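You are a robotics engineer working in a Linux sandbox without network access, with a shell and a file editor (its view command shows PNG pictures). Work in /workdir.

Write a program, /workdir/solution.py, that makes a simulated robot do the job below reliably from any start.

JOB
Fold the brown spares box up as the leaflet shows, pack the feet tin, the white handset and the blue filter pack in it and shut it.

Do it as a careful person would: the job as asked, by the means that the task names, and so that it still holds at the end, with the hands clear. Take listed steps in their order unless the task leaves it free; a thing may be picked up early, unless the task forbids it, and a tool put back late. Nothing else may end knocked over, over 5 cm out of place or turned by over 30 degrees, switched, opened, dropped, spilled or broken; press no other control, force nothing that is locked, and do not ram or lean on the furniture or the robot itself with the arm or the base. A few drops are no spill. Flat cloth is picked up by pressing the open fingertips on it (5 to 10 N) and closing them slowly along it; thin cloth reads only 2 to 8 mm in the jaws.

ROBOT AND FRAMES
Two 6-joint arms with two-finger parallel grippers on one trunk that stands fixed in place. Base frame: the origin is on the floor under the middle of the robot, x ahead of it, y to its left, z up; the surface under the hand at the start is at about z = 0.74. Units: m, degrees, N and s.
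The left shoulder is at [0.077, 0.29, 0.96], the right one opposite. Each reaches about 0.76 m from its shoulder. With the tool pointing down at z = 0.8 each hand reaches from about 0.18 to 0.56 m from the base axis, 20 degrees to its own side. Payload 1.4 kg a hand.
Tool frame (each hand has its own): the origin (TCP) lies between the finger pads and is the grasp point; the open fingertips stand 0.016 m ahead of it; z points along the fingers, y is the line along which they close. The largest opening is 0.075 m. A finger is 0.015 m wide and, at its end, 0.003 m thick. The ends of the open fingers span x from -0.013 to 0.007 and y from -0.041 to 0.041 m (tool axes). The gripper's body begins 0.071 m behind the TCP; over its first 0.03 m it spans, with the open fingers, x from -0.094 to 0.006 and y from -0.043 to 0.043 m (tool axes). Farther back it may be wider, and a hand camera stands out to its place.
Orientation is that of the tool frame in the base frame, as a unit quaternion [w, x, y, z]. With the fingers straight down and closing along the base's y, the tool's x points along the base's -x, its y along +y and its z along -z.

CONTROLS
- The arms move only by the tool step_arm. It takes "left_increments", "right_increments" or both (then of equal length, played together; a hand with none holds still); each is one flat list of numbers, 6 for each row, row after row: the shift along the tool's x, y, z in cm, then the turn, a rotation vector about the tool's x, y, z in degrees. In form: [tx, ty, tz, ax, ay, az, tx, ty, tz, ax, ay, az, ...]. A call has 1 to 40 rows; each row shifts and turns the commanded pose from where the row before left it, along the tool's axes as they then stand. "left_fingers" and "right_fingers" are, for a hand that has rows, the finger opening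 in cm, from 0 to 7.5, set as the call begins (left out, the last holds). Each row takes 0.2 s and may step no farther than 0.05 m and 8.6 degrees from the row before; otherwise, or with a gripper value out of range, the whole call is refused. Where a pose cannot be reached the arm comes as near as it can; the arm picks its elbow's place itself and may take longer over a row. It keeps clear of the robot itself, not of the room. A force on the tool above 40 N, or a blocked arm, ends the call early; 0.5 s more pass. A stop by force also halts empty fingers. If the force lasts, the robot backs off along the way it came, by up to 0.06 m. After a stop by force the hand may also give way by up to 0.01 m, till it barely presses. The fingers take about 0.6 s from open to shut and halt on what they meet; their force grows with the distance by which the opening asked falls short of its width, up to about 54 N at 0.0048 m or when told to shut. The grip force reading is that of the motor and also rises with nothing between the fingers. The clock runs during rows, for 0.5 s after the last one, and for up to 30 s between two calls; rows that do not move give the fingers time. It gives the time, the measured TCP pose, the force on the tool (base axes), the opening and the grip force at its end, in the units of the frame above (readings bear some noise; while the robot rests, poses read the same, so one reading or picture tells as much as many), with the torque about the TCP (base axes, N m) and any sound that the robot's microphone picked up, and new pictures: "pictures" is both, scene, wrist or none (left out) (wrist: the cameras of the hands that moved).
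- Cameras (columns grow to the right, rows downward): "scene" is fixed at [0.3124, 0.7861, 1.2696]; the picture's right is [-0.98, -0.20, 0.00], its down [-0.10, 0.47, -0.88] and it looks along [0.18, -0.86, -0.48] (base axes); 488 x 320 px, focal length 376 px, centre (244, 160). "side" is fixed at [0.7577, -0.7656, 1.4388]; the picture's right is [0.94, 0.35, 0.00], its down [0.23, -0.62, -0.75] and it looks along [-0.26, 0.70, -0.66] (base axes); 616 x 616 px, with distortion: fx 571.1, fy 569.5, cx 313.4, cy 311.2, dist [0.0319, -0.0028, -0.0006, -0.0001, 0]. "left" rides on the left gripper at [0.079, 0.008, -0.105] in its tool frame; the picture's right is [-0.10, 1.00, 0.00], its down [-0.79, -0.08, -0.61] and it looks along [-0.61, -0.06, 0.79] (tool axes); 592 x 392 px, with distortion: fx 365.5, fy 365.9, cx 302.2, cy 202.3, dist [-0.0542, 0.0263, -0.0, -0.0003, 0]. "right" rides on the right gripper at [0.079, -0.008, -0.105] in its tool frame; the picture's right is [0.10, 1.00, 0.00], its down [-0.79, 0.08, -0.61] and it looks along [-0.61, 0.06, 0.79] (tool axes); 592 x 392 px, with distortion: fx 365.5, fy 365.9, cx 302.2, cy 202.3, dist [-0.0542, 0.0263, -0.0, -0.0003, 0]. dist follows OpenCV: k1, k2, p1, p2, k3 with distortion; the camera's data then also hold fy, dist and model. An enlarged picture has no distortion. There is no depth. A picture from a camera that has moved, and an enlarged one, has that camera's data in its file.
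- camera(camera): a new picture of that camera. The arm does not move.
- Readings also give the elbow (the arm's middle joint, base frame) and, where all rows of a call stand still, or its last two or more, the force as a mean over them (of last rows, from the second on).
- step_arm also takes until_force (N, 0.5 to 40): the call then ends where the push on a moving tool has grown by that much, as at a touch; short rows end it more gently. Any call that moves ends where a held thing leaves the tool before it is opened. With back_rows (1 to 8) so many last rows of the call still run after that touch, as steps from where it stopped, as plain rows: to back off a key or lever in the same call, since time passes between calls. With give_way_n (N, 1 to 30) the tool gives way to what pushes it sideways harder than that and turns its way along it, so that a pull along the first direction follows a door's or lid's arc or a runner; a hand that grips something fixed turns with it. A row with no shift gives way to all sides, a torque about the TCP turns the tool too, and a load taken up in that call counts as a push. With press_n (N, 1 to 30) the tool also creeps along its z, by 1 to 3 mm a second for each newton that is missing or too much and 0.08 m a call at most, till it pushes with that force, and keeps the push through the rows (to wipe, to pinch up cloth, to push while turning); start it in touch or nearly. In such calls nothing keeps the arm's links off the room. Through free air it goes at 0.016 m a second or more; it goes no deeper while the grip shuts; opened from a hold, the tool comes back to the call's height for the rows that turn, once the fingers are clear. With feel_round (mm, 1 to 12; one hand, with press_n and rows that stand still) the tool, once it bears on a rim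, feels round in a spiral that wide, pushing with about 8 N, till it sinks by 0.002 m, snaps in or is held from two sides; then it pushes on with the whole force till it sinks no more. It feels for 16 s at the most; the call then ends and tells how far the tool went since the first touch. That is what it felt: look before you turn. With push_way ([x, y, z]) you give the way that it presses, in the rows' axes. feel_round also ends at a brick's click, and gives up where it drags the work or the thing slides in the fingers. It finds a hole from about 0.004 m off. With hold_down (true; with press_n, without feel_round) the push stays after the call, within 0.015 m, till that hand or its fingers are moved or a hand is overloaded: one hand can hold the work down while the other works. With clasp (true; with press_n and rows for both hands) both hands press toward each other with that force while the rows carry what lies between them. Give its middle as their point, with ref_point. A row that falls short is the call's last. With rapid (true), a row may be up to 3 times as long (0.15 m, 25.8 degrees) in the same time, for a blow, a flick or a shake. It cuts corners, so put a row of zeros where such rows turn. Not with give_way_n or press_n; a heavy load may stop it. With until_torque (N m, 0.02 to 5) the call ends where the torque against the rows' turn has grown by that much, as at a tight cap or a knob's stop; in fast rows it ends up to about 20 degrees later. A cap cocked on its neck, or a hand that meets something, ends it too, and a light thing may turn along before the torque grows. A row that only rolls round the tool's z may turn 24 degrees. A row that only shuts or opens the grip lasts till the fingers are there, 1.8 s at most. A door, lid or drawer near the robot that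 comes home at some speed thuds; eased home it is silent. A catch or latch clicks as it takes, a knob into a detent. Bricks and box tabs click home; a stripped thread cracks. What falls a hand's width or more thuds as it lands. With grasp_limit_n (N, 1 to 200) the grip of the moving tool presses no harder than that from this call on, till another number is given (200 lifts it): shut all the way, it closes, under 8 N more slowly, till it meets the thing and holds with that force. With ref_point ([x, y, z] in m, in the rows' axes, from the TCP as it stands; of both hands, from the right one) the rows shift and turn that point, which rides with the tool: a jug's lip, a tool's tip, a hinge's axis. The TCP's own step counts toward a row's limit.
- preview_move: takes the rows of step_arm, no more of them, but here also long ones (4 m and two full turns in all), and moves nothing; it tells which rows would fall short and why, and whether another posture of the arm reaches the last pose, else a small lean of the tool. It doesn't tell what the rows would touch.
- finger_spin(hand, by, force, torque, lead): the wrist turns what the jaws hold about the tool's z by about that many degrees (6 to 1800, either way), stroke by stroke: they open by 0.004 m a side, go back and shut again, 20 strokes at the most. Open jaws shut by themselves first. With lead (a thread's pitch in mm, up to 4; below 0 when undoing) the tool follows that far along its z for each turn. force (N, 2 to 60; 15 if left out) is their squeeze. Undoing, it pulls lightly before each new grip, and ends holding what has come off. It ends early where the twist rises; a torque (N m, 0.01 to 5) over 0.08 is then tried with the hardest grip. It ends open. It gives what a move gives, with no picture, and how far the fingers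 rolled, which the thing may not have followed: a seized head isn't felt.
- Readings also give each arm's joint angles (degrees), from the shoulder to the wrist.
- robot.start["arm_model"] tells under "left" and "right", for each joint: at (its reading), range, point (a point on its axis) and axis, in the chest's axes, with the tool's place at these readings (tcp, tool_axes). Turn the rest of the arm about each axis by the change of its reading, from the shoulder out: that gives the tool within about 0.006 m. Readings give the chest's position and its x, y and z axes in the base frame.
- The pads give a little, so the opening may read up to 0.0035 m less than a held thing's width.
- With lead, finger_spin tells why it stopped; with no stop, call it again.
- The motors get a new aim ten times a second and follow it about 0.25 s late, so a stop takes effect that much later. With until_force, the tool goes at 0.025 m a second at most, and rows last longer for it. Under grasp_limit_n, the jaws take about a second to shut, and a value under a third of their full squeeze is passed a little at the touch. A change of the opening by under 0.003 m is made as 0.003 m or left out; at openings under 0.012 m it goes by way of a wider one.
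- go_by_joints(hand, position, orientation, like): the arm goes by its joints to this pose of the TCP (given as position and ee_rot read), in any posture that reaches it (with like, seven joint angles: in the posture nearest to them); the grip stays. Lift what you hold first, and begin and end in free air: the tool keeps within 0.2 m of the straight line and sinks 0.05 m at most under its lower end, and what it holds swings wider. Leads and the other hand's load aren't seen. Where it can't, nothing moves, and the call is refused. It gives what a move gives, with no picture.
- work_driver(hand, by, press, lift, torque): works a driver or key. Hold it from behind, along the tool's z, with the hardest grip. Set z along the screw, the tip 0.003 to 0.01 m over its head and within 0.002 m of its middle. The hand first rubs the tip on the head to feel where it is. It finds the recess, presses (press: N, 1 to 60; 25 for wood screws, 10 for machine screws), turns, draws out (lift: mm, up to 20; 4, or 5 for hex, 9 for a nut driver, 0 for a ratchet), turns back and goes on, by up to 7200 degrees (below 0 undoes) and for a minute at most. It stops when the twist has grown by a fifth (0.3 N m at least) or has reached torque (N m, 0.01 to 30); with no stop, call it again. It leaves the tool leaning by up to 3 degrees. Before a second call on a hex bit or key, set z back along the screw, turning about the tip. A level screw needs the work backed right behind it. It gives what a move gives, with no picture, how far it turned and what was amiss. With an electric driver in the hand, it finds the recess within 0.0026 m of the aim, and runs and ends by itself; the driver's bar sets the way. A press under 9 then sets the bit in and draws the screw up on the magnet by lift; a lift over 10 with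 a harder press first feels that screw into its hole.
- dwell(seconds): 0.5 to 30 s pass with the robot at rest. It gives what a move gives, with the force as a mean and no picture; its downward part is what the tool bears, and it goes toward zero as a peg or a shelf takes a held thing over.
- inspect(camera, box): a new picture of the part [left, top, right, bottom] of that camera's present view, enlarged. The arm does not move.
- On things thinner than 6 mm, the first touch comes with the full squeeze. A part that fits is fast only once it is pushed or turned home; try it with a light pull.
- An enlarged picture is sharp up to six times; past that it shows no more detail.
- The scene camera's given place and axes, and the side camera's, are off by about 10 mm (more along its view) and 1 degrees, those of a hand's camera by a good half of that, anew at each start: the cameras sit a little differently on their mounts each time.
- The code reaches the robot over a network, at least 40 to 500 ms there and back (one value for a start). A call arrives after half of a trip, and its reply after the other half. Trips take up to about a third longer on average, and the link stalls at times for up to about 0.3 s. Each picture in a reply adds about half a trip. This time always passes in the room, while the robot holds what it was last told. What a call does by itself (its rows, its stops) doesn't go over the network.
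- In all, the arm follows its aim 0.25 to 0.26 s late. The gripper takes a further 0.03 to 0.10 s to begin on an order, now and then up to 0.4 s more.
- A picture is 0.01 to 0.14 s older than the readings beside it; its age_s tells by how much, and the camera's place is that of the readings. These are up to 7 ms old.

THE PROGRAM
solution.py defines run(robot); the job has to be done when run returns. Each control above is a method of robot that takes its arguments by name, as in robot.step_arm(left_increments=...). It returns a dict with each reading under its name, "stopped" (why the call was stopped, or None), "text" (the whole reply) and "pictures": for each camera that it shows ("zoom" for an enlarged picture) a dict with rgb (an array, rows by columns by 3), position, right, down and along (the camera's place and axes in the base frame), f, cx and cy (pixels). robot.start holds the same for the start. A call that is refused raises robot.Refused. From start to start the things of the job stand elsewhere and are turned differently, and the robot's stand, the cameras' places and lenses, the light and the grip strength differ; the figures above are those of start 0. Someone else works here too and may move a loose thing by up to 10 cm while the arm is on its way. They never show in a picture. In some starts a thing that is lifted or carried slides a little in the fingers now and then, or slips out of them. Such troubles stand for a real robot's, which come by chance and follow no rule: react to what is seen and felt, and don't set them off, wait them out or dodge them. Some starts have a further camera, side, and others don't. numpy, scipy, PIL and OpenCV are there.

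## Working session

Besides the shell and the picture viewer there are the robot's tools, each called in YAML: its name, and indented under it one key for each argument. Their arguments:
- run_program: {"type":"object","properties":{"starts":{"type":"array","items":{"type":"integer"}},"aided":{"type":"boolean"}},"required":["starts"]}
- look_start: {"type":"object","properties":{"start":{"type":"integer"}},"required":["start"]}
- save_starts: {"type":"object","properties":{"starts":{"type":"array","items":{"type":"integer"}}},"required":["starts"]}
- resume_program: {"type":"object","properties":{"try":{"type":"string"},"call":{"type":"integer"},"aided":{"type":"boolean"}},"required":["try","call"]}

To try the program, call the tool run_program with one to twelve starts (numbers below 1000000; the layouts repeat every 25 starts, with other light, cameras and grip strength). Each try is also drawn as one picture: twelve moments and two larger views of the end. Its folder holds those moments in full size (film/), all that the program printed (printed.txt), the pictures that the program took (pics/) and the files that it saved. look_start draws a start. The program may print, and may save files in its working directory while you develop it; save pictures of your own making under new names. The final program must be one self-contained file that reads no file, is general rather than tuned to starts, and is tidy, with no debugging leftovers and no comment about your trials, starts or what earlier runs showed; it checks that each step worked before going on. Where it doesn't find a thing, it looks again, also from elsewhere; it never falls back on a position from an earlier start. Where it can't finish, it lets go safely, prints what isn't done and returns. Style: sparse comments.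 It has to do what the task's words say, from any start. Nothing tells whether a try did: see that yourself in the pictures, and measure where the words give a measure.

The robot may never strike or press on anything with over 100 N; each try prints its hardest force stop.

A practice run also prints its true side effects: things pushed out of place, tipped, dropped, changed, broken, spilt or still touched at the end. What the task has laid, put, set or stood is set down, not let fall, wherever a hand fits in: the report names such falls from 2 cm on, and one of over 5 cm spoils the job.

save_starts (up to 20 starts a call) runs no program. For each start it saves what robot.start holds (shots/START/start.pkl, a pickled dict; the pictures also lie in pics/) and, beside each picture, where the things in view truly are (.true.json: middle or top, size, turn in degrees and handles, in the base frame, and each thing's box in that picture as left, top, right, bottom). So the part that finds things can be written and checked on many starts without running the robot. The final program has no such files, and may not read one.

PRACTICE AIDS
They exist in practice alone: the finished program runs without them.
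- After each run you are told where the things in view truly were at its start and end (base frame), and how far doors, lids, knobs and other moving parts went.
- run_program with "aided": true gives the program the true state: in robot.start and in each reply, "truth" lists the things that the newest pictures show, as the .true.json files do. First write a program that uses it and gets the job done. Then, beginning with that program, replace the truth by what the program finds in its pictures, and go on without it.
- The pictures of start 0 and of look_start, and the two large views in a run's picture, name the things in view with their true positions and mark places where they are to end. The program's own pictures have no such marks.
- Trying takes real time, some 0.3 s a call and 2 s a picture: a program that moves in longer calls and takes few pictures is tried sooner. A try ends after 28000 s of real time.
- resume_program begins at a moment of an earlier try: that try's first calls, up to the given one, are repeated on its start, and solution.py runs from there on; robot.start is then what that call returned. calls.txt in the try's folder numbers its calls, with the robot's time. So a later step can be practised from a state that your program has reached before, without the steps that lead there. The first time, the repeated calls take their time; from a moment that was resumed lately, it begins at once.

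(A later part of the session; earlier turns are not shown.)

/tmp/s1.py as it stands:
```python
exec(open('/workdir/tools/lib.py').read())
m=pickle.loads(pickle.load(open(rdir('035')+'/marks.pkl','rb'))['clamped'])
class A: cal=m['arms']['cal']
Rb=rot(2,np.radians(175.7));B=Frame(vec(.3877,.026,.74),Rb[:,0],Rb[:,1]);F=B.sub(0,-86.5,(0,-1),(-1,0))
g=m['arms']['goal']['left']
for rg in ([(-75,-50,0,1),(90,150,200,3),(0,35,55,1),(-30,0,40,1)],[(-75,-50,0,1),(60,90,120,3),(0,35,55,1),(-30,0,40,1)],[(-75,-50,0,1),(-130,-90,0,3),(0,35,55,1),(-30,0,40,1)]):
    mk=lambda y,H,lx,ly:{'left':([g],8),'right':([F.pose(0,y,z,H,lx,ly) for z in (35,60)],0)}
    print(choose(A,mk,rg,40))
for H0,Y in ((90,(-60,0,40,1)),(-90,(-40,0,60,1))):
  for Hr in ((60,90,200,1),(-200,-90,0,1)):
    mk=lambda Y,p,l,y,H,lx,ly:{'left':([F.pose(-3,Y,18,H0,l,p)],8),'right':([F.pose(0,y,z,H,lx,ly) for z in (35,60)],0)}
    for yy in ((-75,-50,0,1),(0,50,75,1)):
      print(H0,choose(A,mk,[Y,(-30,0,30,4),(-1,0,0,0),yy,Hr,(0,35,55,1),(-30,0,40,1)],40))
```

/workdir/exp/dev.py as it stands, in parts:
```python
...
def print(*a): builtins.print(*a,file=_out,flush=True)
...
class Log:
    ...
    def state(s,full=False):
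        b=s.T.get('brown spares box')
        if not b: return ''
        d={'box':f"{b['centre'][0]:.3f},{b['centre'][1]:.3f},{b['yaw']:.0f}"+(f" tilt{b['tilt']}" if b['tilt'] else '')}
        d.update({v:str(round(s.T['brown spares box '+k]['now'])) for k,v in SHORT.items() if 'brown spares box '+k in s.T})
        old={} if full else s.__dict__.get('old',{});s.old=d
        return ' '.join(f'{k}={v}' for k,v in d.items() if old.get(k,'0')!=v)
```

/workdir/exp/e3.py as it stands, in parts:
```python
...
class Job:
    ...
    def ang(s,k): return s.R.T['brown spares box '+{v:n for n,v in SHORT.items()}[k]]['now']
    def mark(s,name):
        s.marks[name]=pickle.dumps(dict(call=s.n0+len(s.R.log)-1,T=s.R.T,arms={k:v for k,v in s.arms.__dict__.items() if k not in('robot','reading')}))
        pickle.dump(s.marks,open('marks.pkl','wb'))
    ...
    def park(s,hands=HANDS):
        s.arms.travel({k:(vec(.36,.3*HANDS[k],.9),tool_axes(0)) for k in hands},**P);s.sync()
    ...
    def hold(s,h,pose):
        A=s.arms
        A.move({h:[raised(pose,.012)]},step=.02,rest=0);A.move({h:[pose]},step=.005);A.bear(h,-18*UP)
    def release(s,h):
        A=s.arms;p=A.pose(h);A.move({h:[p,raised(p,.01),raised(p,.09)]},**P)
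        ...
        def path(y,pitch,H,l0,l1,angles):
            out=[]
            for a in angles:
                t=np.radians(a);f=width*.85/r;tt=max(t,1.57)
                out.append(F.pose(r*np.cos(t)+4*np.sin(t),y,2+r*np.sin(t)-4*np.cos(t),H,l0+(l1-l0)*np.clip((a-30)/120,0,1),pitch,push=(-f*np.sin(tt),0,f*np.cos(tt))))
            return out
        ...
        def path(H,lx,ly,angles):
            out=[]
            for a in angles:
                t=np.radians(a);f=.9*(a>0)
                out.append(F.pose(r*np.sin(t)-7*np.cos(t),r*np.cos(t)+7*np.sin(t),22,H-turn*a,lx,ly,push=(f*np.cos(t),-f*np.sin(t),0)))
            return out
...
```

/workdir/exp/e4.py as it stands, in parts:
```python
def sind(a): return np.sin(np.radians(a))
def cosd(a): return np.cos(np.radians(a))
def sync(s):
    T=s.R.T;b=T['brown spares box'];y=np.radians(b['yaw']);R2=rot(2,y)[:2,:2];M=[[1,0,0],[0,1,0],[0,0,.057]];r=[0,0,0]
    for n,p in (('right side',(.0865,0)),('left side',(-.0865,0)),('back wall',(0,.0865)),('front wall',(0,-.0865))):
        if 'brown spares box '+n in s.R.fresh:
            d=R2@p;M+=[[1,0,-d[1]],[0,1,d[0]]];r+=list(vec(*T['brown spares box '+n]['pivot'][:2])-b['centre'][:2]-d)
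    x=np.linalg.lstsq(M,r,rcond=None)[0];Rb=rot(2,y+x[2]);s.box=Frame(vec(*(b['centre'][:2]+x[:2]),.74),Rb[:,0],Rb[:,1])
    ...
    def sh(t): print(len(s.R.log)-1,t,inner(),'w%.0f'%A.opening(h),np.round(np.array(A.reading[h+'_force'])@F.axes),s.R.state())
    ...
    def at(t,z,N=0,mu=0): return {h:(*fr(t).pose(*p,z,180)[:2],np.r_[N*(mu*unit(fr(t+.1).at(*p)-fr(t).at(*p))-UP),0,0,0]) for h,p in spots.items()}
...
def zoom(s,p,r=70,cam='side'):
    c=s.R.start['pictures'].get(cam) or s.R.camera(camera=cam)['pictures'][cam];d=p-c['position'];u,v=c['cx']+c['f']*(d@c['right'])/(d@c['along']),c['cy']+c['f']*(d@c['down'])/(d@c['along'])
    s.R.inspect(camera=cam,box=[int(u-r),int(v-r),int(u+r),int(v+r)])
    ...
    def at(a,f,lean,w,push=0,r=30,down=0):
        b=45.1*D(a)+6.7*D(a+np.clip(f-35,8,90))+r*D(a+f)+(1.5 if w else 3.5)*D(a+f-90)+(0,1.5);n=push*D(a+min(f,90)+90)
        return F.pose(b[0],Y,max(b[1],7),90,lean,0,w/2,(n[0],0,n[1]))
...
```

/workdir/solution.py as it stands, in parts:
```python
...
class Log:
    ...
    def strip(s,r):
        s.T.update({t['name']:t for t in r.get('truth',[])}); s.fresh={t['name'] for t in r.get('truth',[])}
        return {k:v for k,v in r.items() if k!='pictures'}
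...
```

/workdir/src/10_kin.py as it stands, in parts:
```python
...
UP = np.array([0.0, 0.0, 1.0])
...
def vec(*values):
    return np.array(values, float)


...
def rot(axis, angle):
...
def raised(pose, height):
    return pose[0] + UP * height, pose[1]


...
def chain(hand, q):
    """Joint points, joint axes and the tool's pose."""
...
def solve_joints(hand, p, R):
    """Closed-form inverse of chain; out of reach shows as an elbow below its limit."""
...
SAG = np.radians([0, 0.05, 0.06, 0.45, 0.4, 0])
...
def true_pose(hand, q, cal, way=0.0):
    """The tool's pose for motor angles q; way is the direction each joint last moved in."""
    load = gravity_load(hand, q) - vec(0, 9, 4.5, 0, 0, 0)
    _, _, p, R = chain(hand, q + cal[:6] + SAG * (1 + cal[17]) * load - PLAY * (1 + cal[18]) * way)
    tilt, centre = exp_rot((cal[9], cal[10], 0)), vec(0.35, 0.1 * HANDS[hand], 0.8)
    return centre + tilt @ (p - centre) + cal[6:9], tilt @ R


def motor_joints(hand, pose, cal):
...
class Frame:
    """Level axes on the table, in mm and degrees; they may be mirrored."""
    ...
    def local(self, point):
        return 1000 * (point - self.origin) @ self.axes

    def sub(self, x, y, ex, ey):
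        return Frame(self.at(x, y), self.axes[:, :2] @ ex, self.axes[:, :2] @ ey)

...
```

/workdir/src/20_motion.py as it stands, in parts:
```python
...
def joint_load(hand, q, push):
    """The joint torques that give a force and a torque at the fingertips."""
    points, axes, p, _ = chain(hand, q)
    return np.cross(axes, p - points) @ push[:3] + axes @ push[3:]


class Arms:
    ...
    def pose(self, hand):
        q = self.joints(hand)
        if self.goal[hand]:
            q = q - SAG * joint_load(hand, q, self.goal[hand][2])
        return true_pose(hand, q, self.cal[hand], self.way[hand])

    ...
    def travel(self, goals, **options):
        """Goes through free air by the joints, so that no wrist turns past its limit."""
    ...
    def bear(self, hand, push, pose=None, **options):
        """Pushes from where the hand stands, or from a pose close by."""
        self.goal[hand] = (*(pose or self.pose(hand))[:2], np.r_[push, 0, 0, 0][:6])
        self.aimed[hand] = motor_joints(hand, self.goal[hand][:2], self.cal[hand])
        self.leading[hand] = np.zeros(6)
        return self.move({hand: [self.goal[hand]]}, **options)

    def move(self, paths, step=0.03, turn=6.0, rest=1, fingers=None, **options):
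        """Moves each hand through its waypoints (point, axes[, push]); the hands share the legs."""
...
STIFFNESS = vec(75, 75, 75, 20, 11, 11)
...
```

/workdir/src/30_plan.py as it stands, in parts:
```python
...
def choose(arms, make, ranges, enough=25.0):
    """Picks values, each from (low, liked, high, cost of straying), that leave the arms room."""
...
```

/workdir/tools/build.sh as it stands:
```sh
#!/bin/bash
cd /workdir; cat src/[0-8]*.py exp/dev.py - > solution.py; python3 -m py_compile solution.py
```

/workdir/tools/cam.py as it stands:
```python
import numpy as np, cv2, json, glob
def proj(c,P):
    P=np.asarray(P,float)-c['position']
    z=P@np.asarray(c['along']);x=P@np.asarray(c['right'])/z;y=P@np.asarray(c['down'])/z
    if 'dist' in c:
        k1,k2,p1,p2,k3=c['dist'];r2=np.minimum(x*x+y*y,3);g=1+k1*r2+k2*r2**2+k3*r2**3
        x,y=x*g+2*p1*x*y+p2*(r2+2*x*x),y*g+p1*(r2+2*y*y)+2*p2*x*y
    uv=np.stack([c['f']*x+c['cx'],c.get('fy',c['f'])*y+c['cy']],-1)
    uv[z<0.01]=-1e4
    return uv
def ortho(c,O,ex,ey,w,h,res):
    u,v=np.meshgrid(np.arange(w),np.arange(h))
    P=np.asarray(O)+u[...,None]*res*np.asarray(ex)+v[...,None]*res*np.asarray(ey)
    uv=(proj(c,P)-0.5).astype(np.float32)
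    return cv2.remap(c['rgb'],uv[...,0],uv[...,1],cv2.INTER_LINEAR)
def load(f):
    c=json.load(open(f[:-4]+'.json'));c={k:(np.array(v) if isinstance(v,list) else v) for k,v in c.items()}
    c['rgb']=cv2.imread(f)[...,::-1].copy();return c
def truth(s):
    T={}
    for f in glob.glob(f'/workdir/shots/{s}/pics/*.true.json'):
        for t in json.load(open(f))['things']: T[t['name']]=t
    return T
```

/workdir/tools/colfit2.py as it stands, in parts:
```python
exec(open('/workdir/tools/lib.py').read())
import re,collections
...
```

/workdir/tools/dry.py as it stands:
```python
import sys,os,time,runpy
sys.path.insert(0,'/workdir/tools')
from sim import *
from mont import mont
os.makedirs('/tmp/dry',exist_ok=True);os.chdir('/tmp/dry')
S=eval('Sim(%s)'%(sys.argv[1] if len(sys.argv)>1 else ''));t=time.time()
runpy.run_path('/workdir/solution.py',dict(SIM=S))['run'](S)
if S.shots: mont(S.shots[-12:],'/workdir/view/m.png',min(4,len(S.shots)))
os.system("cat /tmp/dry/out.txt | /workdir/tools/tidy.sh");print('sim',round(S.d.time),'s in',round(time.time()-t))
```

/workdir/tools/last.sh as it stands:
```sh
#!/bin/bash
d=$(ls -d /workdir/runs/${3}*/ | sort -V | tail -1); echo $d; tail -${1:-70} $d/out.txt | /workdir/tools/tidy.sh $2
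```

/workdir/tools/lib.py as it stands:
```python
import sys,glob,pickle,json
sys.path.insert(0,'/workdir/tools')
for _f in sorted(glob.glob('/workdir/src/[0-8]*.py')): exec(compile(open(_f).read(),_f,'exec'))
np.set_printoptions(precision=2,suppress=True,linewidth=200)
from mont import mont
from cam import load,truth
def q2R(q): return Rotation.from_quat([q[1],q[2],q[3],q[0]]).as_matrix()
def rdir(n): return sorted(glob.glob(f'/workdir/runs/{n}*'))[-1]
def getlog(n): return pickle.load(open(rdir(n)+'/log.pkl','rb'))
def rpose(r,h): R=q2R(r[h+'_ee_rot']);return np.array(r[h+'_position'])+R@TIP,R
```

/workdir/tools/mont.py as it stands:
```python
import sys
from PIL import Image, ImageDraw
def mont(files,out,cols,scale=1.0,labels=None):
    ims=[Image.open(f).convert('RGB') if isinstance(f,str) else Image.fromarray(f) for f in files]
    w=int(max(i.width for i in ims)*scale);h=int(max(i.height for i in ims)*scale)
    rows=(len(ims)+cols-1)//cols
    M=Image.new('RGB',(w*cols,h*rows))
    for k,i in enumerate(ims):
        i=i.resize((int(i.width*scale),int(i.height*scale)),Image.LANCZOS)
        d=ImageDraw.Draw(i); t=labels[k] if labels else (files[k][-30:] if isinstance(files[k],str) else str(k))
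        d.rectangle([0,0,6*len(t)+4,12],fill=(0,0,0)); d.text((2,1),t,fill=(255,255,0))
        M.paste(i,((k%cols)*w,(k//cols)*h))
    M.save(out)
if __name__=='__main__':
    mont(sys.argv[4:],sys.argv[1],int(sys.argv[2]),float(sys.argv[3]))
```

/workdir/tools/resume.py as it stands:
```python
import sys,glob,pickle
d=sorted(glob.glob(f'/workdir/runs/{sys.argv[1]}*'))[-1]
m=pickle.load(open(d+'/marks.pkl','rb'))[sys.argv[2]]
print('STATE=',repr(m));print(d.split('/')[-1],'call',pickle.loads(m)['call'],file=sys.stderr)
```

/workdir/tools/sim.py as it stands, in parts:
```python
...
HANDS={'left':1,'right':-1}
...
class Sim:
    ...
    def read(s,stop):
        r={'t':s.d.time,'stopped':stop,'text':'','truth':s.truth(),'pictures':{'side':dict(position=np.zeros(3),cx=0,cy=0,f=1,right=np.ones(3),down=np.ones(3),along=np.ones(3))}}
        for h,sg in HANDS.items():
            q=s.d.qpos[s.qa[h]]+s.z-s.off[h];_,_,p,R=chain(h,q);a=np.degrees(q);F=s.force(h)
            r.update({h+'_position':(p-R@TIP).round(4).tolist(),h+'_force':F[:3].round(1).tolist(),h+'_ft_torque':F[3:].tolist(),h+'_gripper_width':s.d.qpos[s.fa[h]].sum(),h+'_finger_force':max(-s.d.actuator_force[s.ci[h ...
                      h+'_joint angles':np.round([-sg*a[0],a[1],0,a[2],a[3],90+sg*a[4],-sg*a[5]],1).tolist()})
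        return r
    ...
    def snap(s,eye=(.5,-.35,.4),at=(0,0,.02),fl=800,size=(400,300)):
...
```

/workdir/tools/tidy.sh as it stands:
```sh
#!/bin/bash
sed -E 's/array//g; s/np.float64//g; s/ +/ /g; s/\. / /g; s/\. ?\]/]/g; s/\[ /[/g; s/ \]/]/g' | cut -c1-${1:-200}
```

```bash
cd /workdir && cat >> /tmp/s1.py <<'E'
def led(h,pose,N):
    q=motor_joints(h,pose[:2],A.cal[h]);return true_pose(h,q+joint_load(h,q,vec(0,0,-N,0,0,0))*(1/STIFFNESS+SAG),A.cal[h])
p=F.pose(-2,-70,55,125,50,23);print(F.local(led('right',p,32)[0]))
for rg in ([(-75,-50,0,1),(60,150,200,3),(0,20,55,1),(-30,0,40,1)],[(-75,-50,0,1),(-130,-90,60,3),(0,20,55,1),(-30,0,40,1)]):
    mk=lambda y,H,lx,ly:{'left':([g],8),'right':([F.pose(0,y,60,H,lx,ly),led('right',F.pose(0,y,50,H,lx,ly),32)],0)}
    print('L',choose(A,mk,rg,40))
E
python3 /tmp/s1.py | tail -3
```

```text
[-162.52 -161.79 -113.47]
L (array([-75.  , 109.49,  20.91,  13.14]), np.float64(-12.131120720038602))
L (array([-72.84, -60.33,  11.45,   2.6 ]), np.float64(-7.795493353877163))
```

```bash
cd /workdir
cat > /tmp/s1.py <<'E'
exec(open('/workdir/tools/lib.py').read())
m=pickle.loads(pickle.load(open(rdir('035')+'/marks.pkl','rb'))['clamped'])
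class A: cal=m['arms']['cal']
def led(h,pose,N):
    q=solve_joints(h,*pose[:2]);return chain(h,q+joint_load(h,q,vec(0,0,-N,0,0,0))*(1/STIFFNESS+SAG))[2:]
for bx,by,yaw in ((.3877,.026,175.7),(.42,-.05,180),(.40,-.08,180),(.40,0,150),(.42,-.03,210)):
  Rb=rot(2,np.radians(yaw));B=Frame(vec(bx,by,.74),Rb[:,0],Rb[:,1]);F=B.sub(0,-86.5,(0,-1),(-1,0));print(bx,by,yaw)
  for Y,yy in (((-70,-50,0,1),(0,50,72,1)),((0,30,45,1),(-72,-50,0,1))):
    out=[]
    for Hr in ((0,90,180,0),(-180,-90,0,0)):
      mk=lambda Y,p,y,H,lx,ly:{'left':([F.pose(-3,Y,20,90,0,p)],8),'right':([F.pose(-4,y,60,H,lx,ly),led('right',F.pose(-4,y,50,H,lx,ly),30)],0)}
      x,r=choose(A,mk,[Y,(-40,0,55,4),yy,Hr,(-10,0,30,3),(-20,0,30,3)],40);print('  ',x.round(),round(r))
E
python3 /tmp/s1.py
```

```text
0.3877 0.026 175.7
   [-49.  26.   0. 131.   7.   7.] -18
   [-5. 43.  6. -7. 27.  3.] -20
   [ 24. -20. -72.  21.  16.  17.] -3
   [ 24. -18. -68. -68.   7.   4.] -2
0.42 -0.05 180
   [-38.  46.   0. 130.   4.   7.] -2
   [-49.  44.   0.  -6.  23.  -8.] -4
   [ 24.  -2. -69. 158.  12.  20.] 5
   [ 18.  -5. -72. -77.   3.  17.] 9
0.4 -0.08 180
   [-42.  46.  40. 119.  -3.   7.] -1
   [ -70.   22.   22. -180.   11.   -2.] -3
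   [ 17.   5. -60. 161.  16.  24.] 13
   [ 21.  -5. -72. -32.   9.  23.] 10
0.4 0 150
   [-15.  51.   2. 105.  11.   4.] -21
   [-70.  36.  11. -38.  17.  -7.] -20
   [ 31.  -3. -62. 130.  11.  -4.] -25
   [ 37.   1. -72. -72.  21.   3.] -17
0.42 -0.03 210
   [-23.  45.   0. 166.  11.   9.] 1
   [ -57.   40.    9. -162.   10.    9.] -1
   [ 38. -24. -72.  10.  18.  19.] 33
   [  44.  -21.  -67. -178.    2.   16.] 27
```

```bash
cd /workdir && cat >> exp/e4.py <<'E'
def wall3(s,stage=0,dz=0):
    A=s.arms;h,o=s.front,s.back;mk=lambda:s.box.sub(0,-86.5,(0,-1),(-1,0));F=mk();D=lambda a:vec(cosd(a),sind(a));Y=-15
    def Z(): zoom(s,s.box.at(-60,-90,25),40) if 'SIM' not in globals() else SIM.snap(eye=(-.5,-.05,.1),at=(0,-.1,.035),fl=1000,size=(330,220))
    f0=s.ang('wt')+s.ang('iw')
    def held(a,lean,r,N=0,along=0):
        b=45.1*D(a)+r*D(90+lean)+(0,1.5);n=N*D(a+90)-along*D(90+lean);return F.pose(b[0],Y,b[1],90,lean,push=(n[0],0,n[1]))
    def behind(a,lean,w,r=38,f=3):
        b=r*D(a)+1.5*D(a-90)+(0,1.5);n=f*D(a+90);return F.pose(b[0],Y,b[1],90,lean,0,-w/2,(n[0],0,n[1]))
    dn=lambda lean,w,z,N:F.pose(1.5,Y,z,90,lean,0,-w/2,(0,0,-N))
    def make(u,v,hh,lu,lv):
        return {h:([held(90,10,2),held(40,20,50),behind(90,0,42)],42),o:([s.box.pose(u,v,2,hh,lu,lv)],0)}
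    x,room=choose(A,make,[(0,10,20,1),(20,50,58,3),(170,180,260,0),(-30,0,10,2),(-40,-20,0,2)]);print('wall',x,room)
    H=make(*x)[o][0][0]
    def go(W,w,N=200,**k): A.move({h:W},step=.008,fingers={h:w},rest=2,grasp_limit_n=N,**P);s.sh('w',h,F)
    A.travel({o:raised(H,.09),h:raised(held(0,-50,65),.07)},fingers={h:24,o:0},grasp_limit_n=200);s.hold(o,H)
    if stage<1:
        e=lambda r:F.pose(51.8+r*cosd(f0),Y,max(2+r*sind(f0),15),90,-50)
        A.move({h:[e(60)]},step=.015);go([e(30)],24);go([e(30)],6);Z()
        go([held(15,-50,32,2),held(30,-45,20,2),held(35,-45,dz,2)],6);go([held(35,-45,dz,2)],0);Z()
        go([held(35-30*t,-45+65*t,dz+2*t,0,4) for t in (.25,.5,.75,1)],0);Z()
        go([held(a,10,2,3) for a in (20,40,60,75,88)],0)
        go([held(65,10,2),held(42,10,2)],0);go([held(42,10,2)],30);go([held(42,10,65)],30);Z();s.mark('top')
    a=s.ang('fw')
    A.move({h:[F.pose(55,Y,105,90,0,0,-37),F.pose(60,Y,45,90,-42,0,-37),behind(a-15,-42,75)[:2]]},fingers={h:75},**P);Z()
    for W,w in (([behind(b,-42,75) for b in (60,75,88)],75),([behind(88,-42,58)],58),([behind(88,-42,42)],42),([behind(88,-20,42,28,1),dn(0,42,28,6)],42),([dn(0,32,20,9)],32),([dn(0,24,15,9)],24),([dn(0,16,14,9)],16),([dn(0,10,14,9)],0)):
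        go(W,w,20)
        if w in(75,42,24,0): Z()
    s.mark('clamped')
    A.move({h:[A.goal[h]]},fingers={h:0},grasp_limit_n=200,rest=4,**P);s.sh('hard',h,F)
    A.bear(h,0*UP);A.move({h:[A.goal[h]]},fingers={h:70},rest=2,**P);s.sh('open',h,F);s.release(h);s.release(o);s.park();Z()
E
cat > exp/b2.py <<'E'
def body(J):
    J.arms.adrift=set() if 'SIM' in globals() else set(HANDS)
    J.park();wall3(J);J.mark('wall');print(J.R.state(1))
E
cat exp/e3.py exp/e4.py exp/b2.py | tools/build.sh && python3 tools/dry.py "box=(.375,.03,178),mu=(.5,.5,1),pre={'side':138,'ear':150,'wing':165,'flap':168,'top':22,'inner wall':45}"
```

```text
wall [9.9 51.3 170 5.8 -21.8] 25.781442905787728
14 w [79.3 -14.2 15.9] w24 [1 0.7 1.6] box=0.375,0.030,178 sR=76 sL=76 feR=83 feL=83 beR=83 beL=70 wt=6 iw=20 wR=92 wL=92 fl=94
16 w [79.3 -14.2 15.9] w6 [1 0.7 1.6] fw=1 wt=7
18 w [60.1 -13.6 28.7] w7 [15 -2.3 9.7] box=0.375,0.029,178 beL=71 fw=0 wt=19 iw=46
20 w [54 -9.9 22] w-0 [6.3 0.3 3.5] box=0.378,0.016,178 beL=73 wt=14 iw=34
22 w [48.4 -8 22.9] w1 [28 -4.1 19.4] box=0.379,0.034,177 feR=82 feL=82 beR=82 beL=71 iw=98
24 w [22.8 -13.2 58] w-0 [13 -2.6 8] box=0.377,0.023,179 sR=75 sL=77 feR=81 feL=81 beL=73 fw=47 wt=8 iw=49 fl=93
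26 w [41.9 -8.1 35.8] w-1 [24.5 0.8 8.9] box=0.379,0.027,177 fw=20 wt=12 iw=71
28 w [41.5 -8.4 35.8] w30 [-0.8 2.5 0.1] fw=17 wt=8 iw=59
30 w [22.9 -14.7 94.5] w30 [0.5 -0 -1.6] fw=22 wt=7 iw=55
34 w [-19.3 -16.2 58.9] w75 [4.9 0 -2.1] sL=76 feR=84 feL=84 fw=71 iw=54
36 w [-16.8 -16.1 56] w58 [2.9 0.4 0.6] box=0.379,0.026,177 sL=75 feR=86 feL=86 fw=78
38 w [-3 -15.9 48.1] w47 [8.9 -2.9 3.5] feR=85 feL=85 fw=61 wt=3 iw=82
40 w [-14.9 -15.7 35.2] w44 [3.9 -3.7 10] box=0.379,0.026,178 sR=85 sL=85 feR=104 feL=104 fw=77 wt=13 iw=97
42 w [-5.6 -15.4 29.9] w43 [1.4 -1.9 15.9] sR=90 sL=90 feR=88 feL=88 fw=66 wt=22 iw=101
44 w [-5.9 -15.1 27.8] w43 [0.7 -1.7 18.6] box=0.379,0.026,177 iw=102
46 w [-6 -14.6 25.9] w43 [-1.1 0.6 15.7] wt=21
48 w [-5.9 -14.3 24.3] w43 [-1.9 0.8 14.3] 
50 hard [-6.4 -14 23.3] w43 [-1.9 0.1 11.3] wt=19 iw=104
54 open [-0.3 -13.1 23.2] w70 [0.7 0.1 0.1] sR=75 sL=75 feR=84 feL=84 fw=43 wt=7 iw=50
box=0.379,0.026,177 sR=75 sL=75 feR=84 feL=84 beR=82 beL=73 fw=42 wt=7 iw=50 wR=92 wL=92 fl=93
sim 57 s in 12
```

```bash
cd /workdir && python3 - <<'E'
s=open('/workdir/exp/e4.py').read()
a=s.index("        A.move({h:[e(60)]},step=.015)");b=s.index("    a=s.ang('fw')\n    A.move({h:[F.pose(55,Y,105")
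s=s[:a]+"""        A.move({h:[e(60)]},step=.015);go([e(30)],24);go([e(30)],0,15)
        go([held(a,l,36,1.5) for a,l in ((12,-48),(25,-40),(45,-22),(65,-2),(88,15))],0,15)
        go([held(65,-8,36),held(42,-28,36)],0,15);go([held(42,-28,36)],26);go([held(42,-28,dz)],26);go([held(42,-28,dz)],0);Z()
        go([held(42-40*t,-28+46*t,dz+(2-dz)*t,0,4) for t in (.25,.5,.75,1)],0);Z()
        go([held(20,16,2),held(35,12,2)],0);go([held(35,12,2)],30);go([held(35,12,65)],30);Z();s.mark('top')
"""+s[b:]
s=s.replace("(20,50,58,3),(170,180,260,0),(-30,0,10,2),(-40,-20,0,2)]);print('wall',x,room)\n    H=make(*x)[o][0][0]\n    def go","(20,40,42,3),(178,180,260,0),(-30,0,10,2),(-25,-20,0,2)]);print('wall',x,room)\n    H=make(*x)[o][0][0]\n    def go")
open('/workdir/exp/e4.py','w').write(s)
E
cat exp/e3.py exp/e4.py exp/b2.py | tools/build.sh && python3 tools/dry.py "box=(.375,.03,178),mu=(.5,.5,1),pre={'side':138,'ear':150,'wing':165,'flap':168,'top':22,'inner wall':45}"
```

```text
wall [2.7 42 178 8.9 -20] 19.194469121199912
14 w [79.3 -14.2 15.9] w24 [1 0.7 1.6] box=0.375,0.030,178 sR=76 sL=76 feR=83 feL=83 beR=83 beL=83 wt=6 iw=20 wR=92 wL=92 fl=94
16 w [75.4 -14 20.7] w2 [1.7 0 3.4] wt=8 iw=30
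18 w [-0 -14.3 81.6] w2 [4.3 -2.6 -2.2] sR=75 sL=75 feR=86 feL=86 fw=79 iw=20
20 w [52 -14.3 63.5] w2 [-0.2 0.5 1.5] feR=85 feL=85 fw=42 wt=4 iw=16
22 w [51.4 -14.4 63.8] w26 [-0.2 0.4 1.6] fw=41 iw=17
24 w [33.7 -14.4 32.9] w26 [0.6 0.6 1.7] 
26 w [34.1 -14.3 32.4] w2 [2.1 0.5 4.6] fw=42 wt=16 iw=4
28 w [44.3 -14.3 9.8] w2 [1.5 -3 6.8] fw=9 wt=92 iw=7
30 w [35.5 -14.2 30.4] w2 [-2.4 2.9 0.4] fw=37 wt=62 iw=3
32 w [36.3 -14.7 30.2] w30 [-1.8 2.8 -0.2] wt=47 iw=18
34 w [23.6 -14.9 89.8] w30 [0.5 -0 -1.6] fl=93
38 w [-20.1 -15.2 60.3] w75 [4.6 0.2 -1.3] feR=87 feL=87 fw=77
40 w [-16.2 -14.8 57] w58 [4.4 -0.1 2] box=0.375,0.029,178 feR=92 feL=92 fw=82 wt=46
42 w [-5.9 -14.6 52.5] w52 [8.8 -2.9 6.1] feR=85 feL=85 fw=68 wt=51 iw=32
44 w [-17.8 -14.4 35.6] w47 [3.3 -3.1 9.8] sR=92 sL=92 feR=109 feL=109 fw=82 wt=61 iw=55
46 w [-17.2 -14.2 32.8] w46 [-0.5 -1.3 17.9] feR=107 feL=107 wt=55 iw=64
48 w [-16.9 -13.9 30.1] w45 [-1.1 -1.7 18.7] feR=105 feL=104 wt=51 iw=71
50 w [-16.7 -13.5 27.6] w44 [-3 0.2 14] feR=102 feL=102 wt=48 iw=76
52 w [-15.8 -13.2 25.1] w42 [-3.7 0.2 11.4] feR=99 feL=99 wt=45 iw=83
54 hard [-2.1 -14.4 20.3] w1 [-0.7 4.4 5.7] box=0.375,0.027,178 sR=76 sL=76 feR=109 feL=110 fw=89 wt=87 iw=104
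58 open [29.2 -14.4 22.8] w70 [6.8 0.1 -0.7] sR=73 sL=73 feR=122 feL=122 fw=95 wt=90 iw=100
box=0.375,0.190,180 tilt30 sR=70 sL=70 feR=84 feL=85 beR=83 beL=83 fw=59 wt=91 iw=100 bw=13 lid=3 wR=92 wL=92 fl=93
sim 61 s in 10
```

```bash
cd /workdir && python3 - <<'E'
s=open('/workdir/exp/e4.py').read()
a=s.index("    a=s.ang('fw')\n    A.move({h:[F.pose(55,Y,105");b=s.index("    s.mark('clamped')",a)
s=s[:a]+"""    a=s.ang('fw');f0=s.ang('wt')+s.ang('iw')
    def at(a,f,lean,w,fx=0,fz=0,r=30):
        b=45.1*D(a)+6.7*D(a+min(f*.7,90))+r*D(a+f)+1.5*D(a+f-90)+(0,1.5)
        return F.pose(b[0],Y,b[1],90,lean,0,w/2,(fx,0,fz))
    first=at(a-12,f0,-25,42)
    A.move({h:[raised(first,.06),first]},fingers={h:42},**P);Z()
    for W,w in (([at(50,f0+8,-25,42,-2),at(70,f0+15,-25,42,-2,-.5),at(88,f0+20,-25,42,-2,-2)],42),([at(89,105,-18,42,-1,-4)],42),([at(90,125,-12,37,0,-7)],37),([at(90,145,-6,28,0,-8)],28),([at(90,165,0,19,0,-8)],19),([at(90,180,0,10,0,-8)],0)):
        go(W,w,20)
        if w in(42,28,0): Z()
"""+s[b:]
open('/workdir/exp/e4.py','w').write(s)
E
cat exp/e3.py exp/e4.py exp/b2.py | tools/build.sh && python3 tools/dry.py "box=(.375,.03,178),mu=(.5,.5,1),pre={'side':138,'ear':150,'wing':165,'flap':168,'top':22,'inner wall':45}" | tail -12;(python3 tools/resume.py 034 iw; cat exp/e3.py exp/e4.py exp/b2.py) | tools/build.sh
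```

```text
32 w [36.3 -14.7 30.2] w30 [-1.8 2.8 -0.2] wt=47 iw=18
34 w [23.6 -14.9 89.8] w30 [0.5 -0 -1.6] fl=93
38 w [-10.8 -15.5 54.5] w42 [5.9 -3.9 9] sR=76 sL=76 feR=100 feL=100 fw=79 wt=57 iw=25
40 w [-14.7 -15 52.7] w42 [5.1 -5 14.6] box=0.375,0.029,178 sR=77 sL=77 feR=106 feL=106 fw=83 wt=58 iw=26
42 w [-13.9 -14.5 49.8] w37 [4.6 -5.2 21] sR=81 sL=81 feR=109 feL=109 fw=85 wt=62 iw=28
44 w [-14.3 -13.9 47.8] w28 [3.8 -5.1 22.8] sR=85 sL=85 feR=115 feL=114 fw=90 wt=63 iw=29
46 w [-11.4 -13.5 46.7] w20 [4 -4.9 23.2] sR=89 sL=89 feR=116 feL=116 fw=91 wt=71 iw=27
48 w [-9.3 -13.1 46.4] w15 [0 0.5 24.6] sR=91 sL=91 feR=115 feL=115 wt=75 iw=28
50 hard [-4.8 -12.9 46.2] w5 [1.4 -0.3 21.9] feR=113 feL=113 wt=87 iw=10
54 open [26.8 -12.7 51.2] w70 [5.8 1.4 12.1] sR=89 sL=88 feR=91 feL=91 wt=78 iw=26
box=0.375,0.029,178 sR=77 sL=77 feR=85 feL=85 beR=83 beL=83 fw=47 wt=49 iw=21 wR=92 wL=92 fl=93
sim 57 s in 6034_start0 call 586
```

```bash
cd /workdir
grep -l " press " runs/*/out.txt; grep -B2 -A3 " press \| flat " runs/03[01]_start0/out.txt runs/02[6-9]_start0/out.txt | tools/tidy.sh 150 | head -40
```

```text
runs/009_start0/out.txt
runs/010_start0/out.txt
runs/011_start0/out.txt
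runs/015_start0/out.txt
runs/016_start0/out.txt
runs/017_start0/out.txt
runs/018_start0/out.txt
runs/027_start0/out.txt
runs/033_start0/out.txt
runs/030_start0/out.txt-296 roll [-44.8 -18.3 8.3] w33 [-2 2 26] sR=137 feR=-6 beR=-6
runs/030_start0/out.txt-298 close [-40.7 -18.8 8.7] w29 [-1 3 26] sR=140 feR=-11 beR=-11
runs/030_start0/out.txt:302 flat [-39.4 -19.9 7.7] w33 [-5 4 25] sR=134 feR=0 beR=0
runs/030_start0/out.txt:304 flat [-39.6 -19.6 6.7] w34 [-5 3 27] sR=136 feR=-3 beR=-3
runs/030_start0/out.txt:306 flat [-37.2 -19.4 5.9] w34 [-4 3 27] feR=-5 beR=-5
runs/030_start0/out.txt-314 free [-46 -15.4 13.5] w75 [0 -0 -1] sR=80 feR=-1 beR=-1
runs/030_start0/out.txt-crease sL [-13.1 2.3 90 25.1]
runs/030_start0/out.txt-326 shut [-22 -15.6 4.4] w66 [4 4 22] box=0.371,0.028,178
--
runs/027_start0/out.txt-8 dragged box=0.403,0.038,177 sR=71 sL=72 feL=-1 beL=-1 wR=88 wL=93 fl=97
runs/027_start0/out.txt-18 fl [-2.7 -28.2 23.3] w0 [4.5 -1.4 2.8] box=0.403,0.039,177 sR=105
runs/027_start0/out.txt:20 press [12.1 -32.2 9.9] w0 [0.9 -1 1.8] sR=101
runs/027_start0/out.txt:22 press [18 -34.7 1.2] w0 [0.8 -2 13.7] 
runs/027_start0/out.txt:24 press [17.1 -36.2 0.1] w0 [1.2 -1.4 27.6] sR=102
runs/027_start0/out.txt:26 press [18 -38.6 -3.3] w0 [1.4 0.7 32.2] 
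runs/027_start0/out.txt-32 free sR=72
runs/027_start0/out.txt-42 fl [-3.1 -36.9 10.6] w0 [10.4 0.6 0.2] box=0.403,0.039,178 sL=107
runs/027_start0/out.txt:44 press [-1 -35.7 -1.3] w0 [1.3 -1.4 10.4] sL=109
runs/027_start0/out.txt:46 press [-5.1 -37.3 -6.8] w0 [2.4 -3.1 26.2] 
runs/027_start0/out.txt:48 press [-8.2 -37.5 -11.5] w0 [4.6 -2.9 35.3] 
runs/027_start0/out.txt-STOP stopped in row 3 (left hand): the force on the tool passed its limit at 41 N (the readings are from after the stop); the 
runs/027_start0/out.txt:50 press [4.6 -36.6 -1.7] w10 [1.8 0 1.5] box=0.402,0.039,178 sL=111
runs/027_start0/out.txt-56 free box=0.394,0.040,-179 sL=73
runs/027_start0/out.txt-ear [60.5 3 -18.2 4.3 50 190.5 -3.3 -11.6] 25.52497725640687
runs/027_start0/out.txt-68 60 [25.1 26.8 23.5] w0 [-1.9 0.7 1.4] box=0.428,0.001,174 sR=71 sL=72 feR=2
```

```bash
cd /workdir && cat > exp/b2.py <<'E'
def flat2(s,h,o,F,lean):
    A=s.arms;H=s.box.pose(0,150,2,180,0,0)
    at=lambda a,N,r=35:F.pose(r*cosd(a)+3*sind(a),-20,2+r*sind(a)-3*cosd(a),90,lean,0,push=(-N*sind(min(a+15,170)),0,N*cosd(min(a+15,170))))
    A.travel({o:raised(H,.09),h:F.pose(25,-20,80,90,lean)},fingers={h:0,o:0},grasp_limit_n=200);s.hold(o,H)
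    A.move({h:[F.pose(25,-20,34,90,lean)]+[at(a,n) for a,n in ((80,1),(100,3),(120,5),(135,6))]},step=.006,**P);s.sh('fl',h,F)
    for a,n in ((142,10),(148,16),(154,22),(160,28),(165,30)):
        A.move({h:[at(a,n)]},rest=2,**P);s.sh('press',h,F)
    A.move({h:[at(a,0) for a in (140,120,100,70)]+[F.pose(25,-20,80,90,lean)]},**P);s.release(o);s.sh('free');s.sync()
def body(J):
    for k,l in ((1,-20),(-1,-5)): flat2(J,'left','right',J.box.sub(k*86.5,0,(k,0),(0,1)),l)
    J.park();J.mark('sides')
E
(python3 tools/resume.py 030 sides; cat exp/e3.py exp/e4.py exp/b2.py) | tools/build.sh
```

```text
030_start0 call 420
```

resume_program:
  try: "030_start0"
  call: 420
  aided: true

```text
start 0: the program ran to its end; ended at 411 s after 24 calls; force stops 0; side effects: none; picture: runs/039_start0/film.png
truly, at the start (base frame, m): brown spares box middle [0.451, -0.047, 0.742], turned -158.0 degrees; feet tin middle [0.399, 0.304, 0.752], turned -49.0 degrees; brown spares box inside top [0.451, -0.048, 0.744], turned -158.0 degrees; white handset middle [0.643, 0.059, 0.748], turned 117.0 degrees; blue filter pack middle [0.663, -0.431, 0.75], turned -158.0 degrees; brown spares box right back ear middle [0.39, -0.188, 0.742], turned to -0.0 degrees (shut 90.0, open 0.0); brown spares box inner wall middle [0.391, 0.102, 0.742], turned to -0.0 degrees (shut 90.0, open 0.0); brown spares box right side middle [0.349, -0.088, 0.742], turned to 0.1 degrees (shut 90.0, open 0.0); brown spares box wall top middle [0.4, 0.079, 0.742], turned to -0.0 degrees (shut 90.0, open 0.0); brown spares box right front ear middle [0.308, 0.016, 0.742], turned to 0.0 degrees (shut 90.0, open 0.0); brown spares box front wall middle [0.41, 0.055, 0.742], turned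 to -0.0 degrees (shut 90.0, open 0.0); brown spares box right lid wing middle [0.44, -0.285, 0.742], turned to 0.0 degrees (shut 90.0, open 0.0); brown spares box back wall middle [0.492, -0.148, 0.742], turned to 0.0 degrees (shut 90.0, open 0.0); brown spares box left front ear middle [0.51, 0.098, 0.743], turned to -0.0 degrees (shut 90.0, open 0.0); brown spares box lid middle [0.531, -0.245, 0.742], turned to -0.0 degrees (shut 90.0, open 0.0); brown spares box left back ear middle [0.592, -0.107, 0.743], turned to -0.0 degrees (shut 90.0, open 0.0)
truly, at the end (base frame, m): brown spares box middle [0.368, 0.028, 0.742], turned 178.0 degrees; feet tin middle [0.399, 0.304, 0.752], turned -49.0 degrees; brown spares box inside top [0.368, 0.026, 0.743], turned 178.0 degrees; white handset middle [0.643, 0.059, 0.748], turned 117.0 degrees; blue filter pack middle [0.663, -0.431, 0.75], turned -158.0 degrees; brown spares box right side middle [0.282, 0.031, 0.764], turned to 91.4 degrees (shut 90.0, open 0.0); brown spares box right front ear middle [0.27, 0.138, 0.764], turned to -33.0 degrees (shut 90.0, open 0.0); brown spares box back wall middle [0.365, -0.081, 0.742], turned to -0.0 degrees (shut 90.0, open 0.0); brown spares box lid middle [0.361, -0.185, 0.741], turned to 0.0 degrees (shut 90.0, open 0.0); brown spares box left back ear middle [0.454, -0.083, 0.764], turned to 0.8 degrees (shut 90.0, open 0.0); brown spares box right back ear middle [0.265, -0.073, 0.764], turned to -33.2 degrees (shut 90.0, open 0.0); brown spares box left lid wing middle [0.444, -0.191, 0.759], turned to 87.3 degrees (shut 90.0, open 0.0); brown spares box right lid wing middle [0.278, -0.185, 0.759], turned to 85.7 degrees (shut 90.0, open 0.0); brown spares box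 lid flap middle [0.359, -0.265, 0.76], turned to 93.9 degrees (shut 90.0, open 0.0); brown spares box front wall middle [0.372, 0.137, 0.742], turned to 0.0 degrees (shut 90.0, open 0.0); brown spares box wall top middle [0.373, 0.163, 0.742], turned to -0.0 degrees (shut 90.0, open 0.0)
truly, parts that move: brown spares box right back ear turns from 90 (shut) to 0 (open) degrees: -0 at the start, -58.7 to -0 on the way, -33.2 at the end; brown spares box inner wall turns from 90 (shut) to 0 (open) degrees: -0 at the start, -0 to -0 on the way, -0 at the end; brown spares box right side turns from 90 (shut) to 0 (open) degrees: 0.1 at the start, 0.1 to 158.1 on the way, 91.4 at the end; brown spares box wall top turns from 90 (shut) to 0 (open) degrees: -0 at the start, -0 to -0 on the way, -0 at the end; brown spares box right front ear turns from 90 (shut) to 0 (open) degrees: 0 at the start, -58.4 to 0.1 on the way, -33 at the end; brown spares box front wall turns from 90 (shut) to 0 (open) degrees: -0 at the start, -0 to 0.1 on the way, 0 at the end; brown spares box right lid wing turns from 90 (shut) to 0 (open) degrees: 0 at the start, 0 to 159.1 on the way, 85.7 at the end; brown spares box back wall turns from 90 (shut) to 0 (open) degrees: 0 at the start, -0.1 to 0.1 on the way, -0 at the end
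```

```bash
cd /workdir && tools/last.sh 100 200
```

```text
/workdir/runs/039_start0/
10 fl [-21 -23.6 26.8] w0 [3.9 -2 4.1] box=0.368,0.028,178 sR=135 sL=81 feR=-1 feL=1 beR=-1 beL=1 wR=86 wL=87 fl=94
12 press [-22.6 -23.7 24.9] w0 [6 -1.1 9.3] sR=139 feR=-4 beR=-4
14 press [-24 -23.5 23.4] w0 [6.5 -0.7 16.4] sR=143 feR=-11 beR=-12
16 press [-26.3 -22.7 21.5] w0 [6.7 -1.1 26.7] sR=147 feR=-22 beR=-22
18 press [-26.2 -24.7 16.8] w0 [8 -1.6 31.9] sR=151 feR=-33 beR=-34
20 press [-27.7 -24.8 14.1] w0 [8.4 0.9 32.3] sR=156 feR=-52 beR=-53
24 free sR=91 feR=-33 beR=-33
, turn=8, **options)
 ~~~~~~~~~^^^^^^^^^^^^^^^^^^^^^^^^^^^^^^^^^^^^^
 File "solution.py", line 328, in move
 commands[h].append(self.lead(h, between(last[h], to[h], t), push))
 ~~~~~~~~~^^^^^^^^^^^^^^^^^^^^^^^^^^^^^^^^^^^^^
 File "solution.py", line 277, in lead
 raise Failed(f"a pose of the {hand} hand is out of reach {pose[0]} {np.degrees(q)}")
<run_path>.Failed: a pose of the left hand is out of reach [0.5 0 0.8] [-34.3 84.7 -0.5 99.9 -3.8 60.6]
```

```bash
cd /workdir
cat > tools/sweep.py <<'E'
"""sweep.py 'expr giving list of (simkwargs, globals)': dry-runs solution.py for each, prints the last lines."""
import sys,os,runpy,itertools,multiprocessing as mp
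sys.path.insert(0,'/workdir/tools')
from sim import *
def one(a):
    i,(k,g)=a;d=f'/tmp/dry{i}';os.makedirs(d,exist_ok=True);os.chdir(d);S=Sim(**k)
    runpy.run_path('/workdir/solution.py',dict(SIM=S,**g))['run'](S)
    return ' | '.join(l.strip() for l in open('out.txt') if l.startswith('>') or 'Error' in l or 'Failed' in l)
L=eval(sys.argv[1])
with mp.Pool(2) as p:
    for i,r in enumerate(p.imap(one,enumerate(L))): print(i,L[i][1].get('TAG',''),r[:200],flush=True)
E
cat > exp/b2.py <<'E'
def roll(s,dx=0,dz=0,L=-50):
    A=s.arms;h,o=s.front,s.back;F=s.box.sub(0,-86.5-dx,(0,-1),(-1,0));F.origin[2]+=dz/1000;D=lambda a:vec(cosd(a),sind(a));Y=-15
    def behind(a,lean,w,r=37,f=3.5):
        b=r*D(a)+1.5*D(a-90)+(0,1.5);n=f*D(a+90);return F.pose(b[0],Y,b[1],90,lean,0,-w/2,(n[0],0,n[1]))
    dn=lambda lean,w,z,N:F.pose(1.5,Y,z,90,lean,0,-w/2,(-1,0,-N),-1)
    H=s.box.pose(3,42,2,178,9,-20)
    rep=lambda t:print('>',t,*[round(s.ang(k)) for k in('sR','feR','fw','wt','iw')])
    def go(W,w,N=200,**k): A.move({h:W},step=.008,fingers={h:w},rest=2,grasp_limit_n=N,**P);s.sh('w',h,F)
    a=s.ang('fw')
    A.travel({o:raised(H,.09),h:F.pose(65,Y,90,90,L,0,-37)},fingers={h:75,o:0},grasp_limit_n=200);s.hold(o,H)
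    A.move({h:[F.pose(65,Y,30,90,L,0,-37),behind(a-15,L,75)[:2]]},**P)
    go([behind(b,L,75,f=f) for b,f in ((50,1),(70,2.5),(89,3.5))],75);rep('up')
    for w in (62,50): go([behind(89,L,w)],w,20)
    go([behind(89,-40,43)],43,20);rep('on')
    go([behind(89,-20,43,28,1),dn(0,43,28,6)],43,20);rep('dn')
    for w,z in ((33,20),(24,15),(16,14),(0,14)): go([dn(0,max(w,10),z,9)],w,20)
    s.mark('clamped');go([A.goal[h]],0);rep('hard')
    A.bear(h,0*UP);A.move({h:[A.goal[h]]},fingers={h:70},rest=2,**P);s.sh('open',h,F);rep('open')
def body(J):
    J.park();roll(J,*globals().get('ARG',()))
E
cat exp/e3.py exp/e4.py exp/b2.py | tools/build.sh && python3 tools/sweep.py "[(dict(box=(.375,.03,178),mu=(mu,.5,1),pre={'side':sd,'ear':150,'wing':165,'flap':168,'top':wt,'inner wall':iw,'front wall':80}),dict(TAG=(sd,mu,wt,iw))) for wt,iw in((95,45),(110,100),(120,120)) for sd in (130,142) for mu in(.2,.8)]"
```

```text
0 (130, 0.2, 95, 45) > up 71 96 81 47 20 | > on 72 107 86 51 21 | > dn 89 91 89 87 39 | > hard 88 90 89 73 108 | > open 88 90 89 80 101
1 (130, 0.8, 95, 45) > up 70 97 81 47 20 | > on 72 107 88 47 20 | > dn 82 124 95 55 32 | > hard 87 120 91 83 5 | > open 83 109 84 64 30
2 (142, 0.2, 95, 45) > up 78 91 82 49 20 | > on 79 97 85 51 21 | > dn 89 90 89 88 38 | > hard 88 90 89 74 107 | > open 88 90 89 80 101
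3 (142, 0.8, 95, 45) > up 77 92 82 49 20 | > on 78 98 87 50 22 | > dn 87 106 91 63 41 | > hard 88 90 89 69 112 | > open 88 90 89 69 110
4 (130, 0.2, 110, 100) > up 71 107 78 45 43 | > on 73 102 79 44 42 | > dn 89 89 83 69 65 | > hard 88 90 89 75 106 | > open 88 90 89 83 97
5 (130, 0.8, 110, 100) > up 71 114 77 47 45 | > on 71 110 78 45 44 | > dn 84 135 93 49 44 | > hard 89 121 89 74 24 | > open 75 81 48 54 49
6 (142, 0.2, 110, 100) > up 80 99 80 48 46 | > on 82 89 84 50 46 | > dn 89 89 83 69 65 | > hard 88 90 89 75 106 | > open 89 90 89 84 97
7 (142, 0.8, 110, 100) > up 78 110 78 49 47 | > on 80 103 80 48 47 | > dn 90 115 91 52 55 | > hard 88 90 89 68 112 | > open 88 90 89 71 107
8 (130, 0.2, 120, 120) > up 72 111 77 44 48 | > on 74 104 77 44 47 | > dn 89 89 83 64 70 | > hard 88 90 89 75 106 | > open 88 90 89 84 97
9 (130, 0.8, 120, 120) > up 72 118 75 46 50 | > on 72 114 76 44 49 | > dn 86 140 92 47 49 | > hard 93 125 92 5 105 | > open 82 81 51 53 55
10 (142, 0.2, 120, 120) > up 83 99 81 49 52 | > on 84 93 89 53 56 | > dn 89 89 83 65 69 | > hard 88 90 89 75 106 | > open 89 90 89 84 97
11 (142, 0.8, 120, 120) > up 79 116 76 49 52 | > on 80 110 78 48 52 | > dn 92 126 91 51 54 | > hard 92 90 91 34 143 | > open 90 89 83 61 76
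```

```bash
cd /workdir && python3 - <<'E'
s=open('/workdir/exp/e4.py').read()
a=s.index("    a=s.ang('fw');f0=s.ang('wt')+s.ang('iw')\n    def at(a,f,lean,w,fx")
b=open('/workdir/exp/b2.py').read()
s=s[:a]+"    s.release(o);s.park();s.mark('top2')\n"+b[:b.index('def body')]
open('/workdir/exp/e4.py','w').write(s)
E
cat > exp/b2.py <<'E'
def body(J):
    J.arms.adrift=set() if 'SIM' in globals() else set(HANDS)
    J.park();wall3(J);roll(J);J.release('left');J.release('right');J.park();J.mark('wall');print(J.R.state(1));zoom(J,J.box.at(0,-40,25),70)
E
(python3 tools/resume.py 034 iw; cat exp/e3.py exp/e4.py exp/b2.py) | tools/build.sh
```

```text
034_start0 call 586
```

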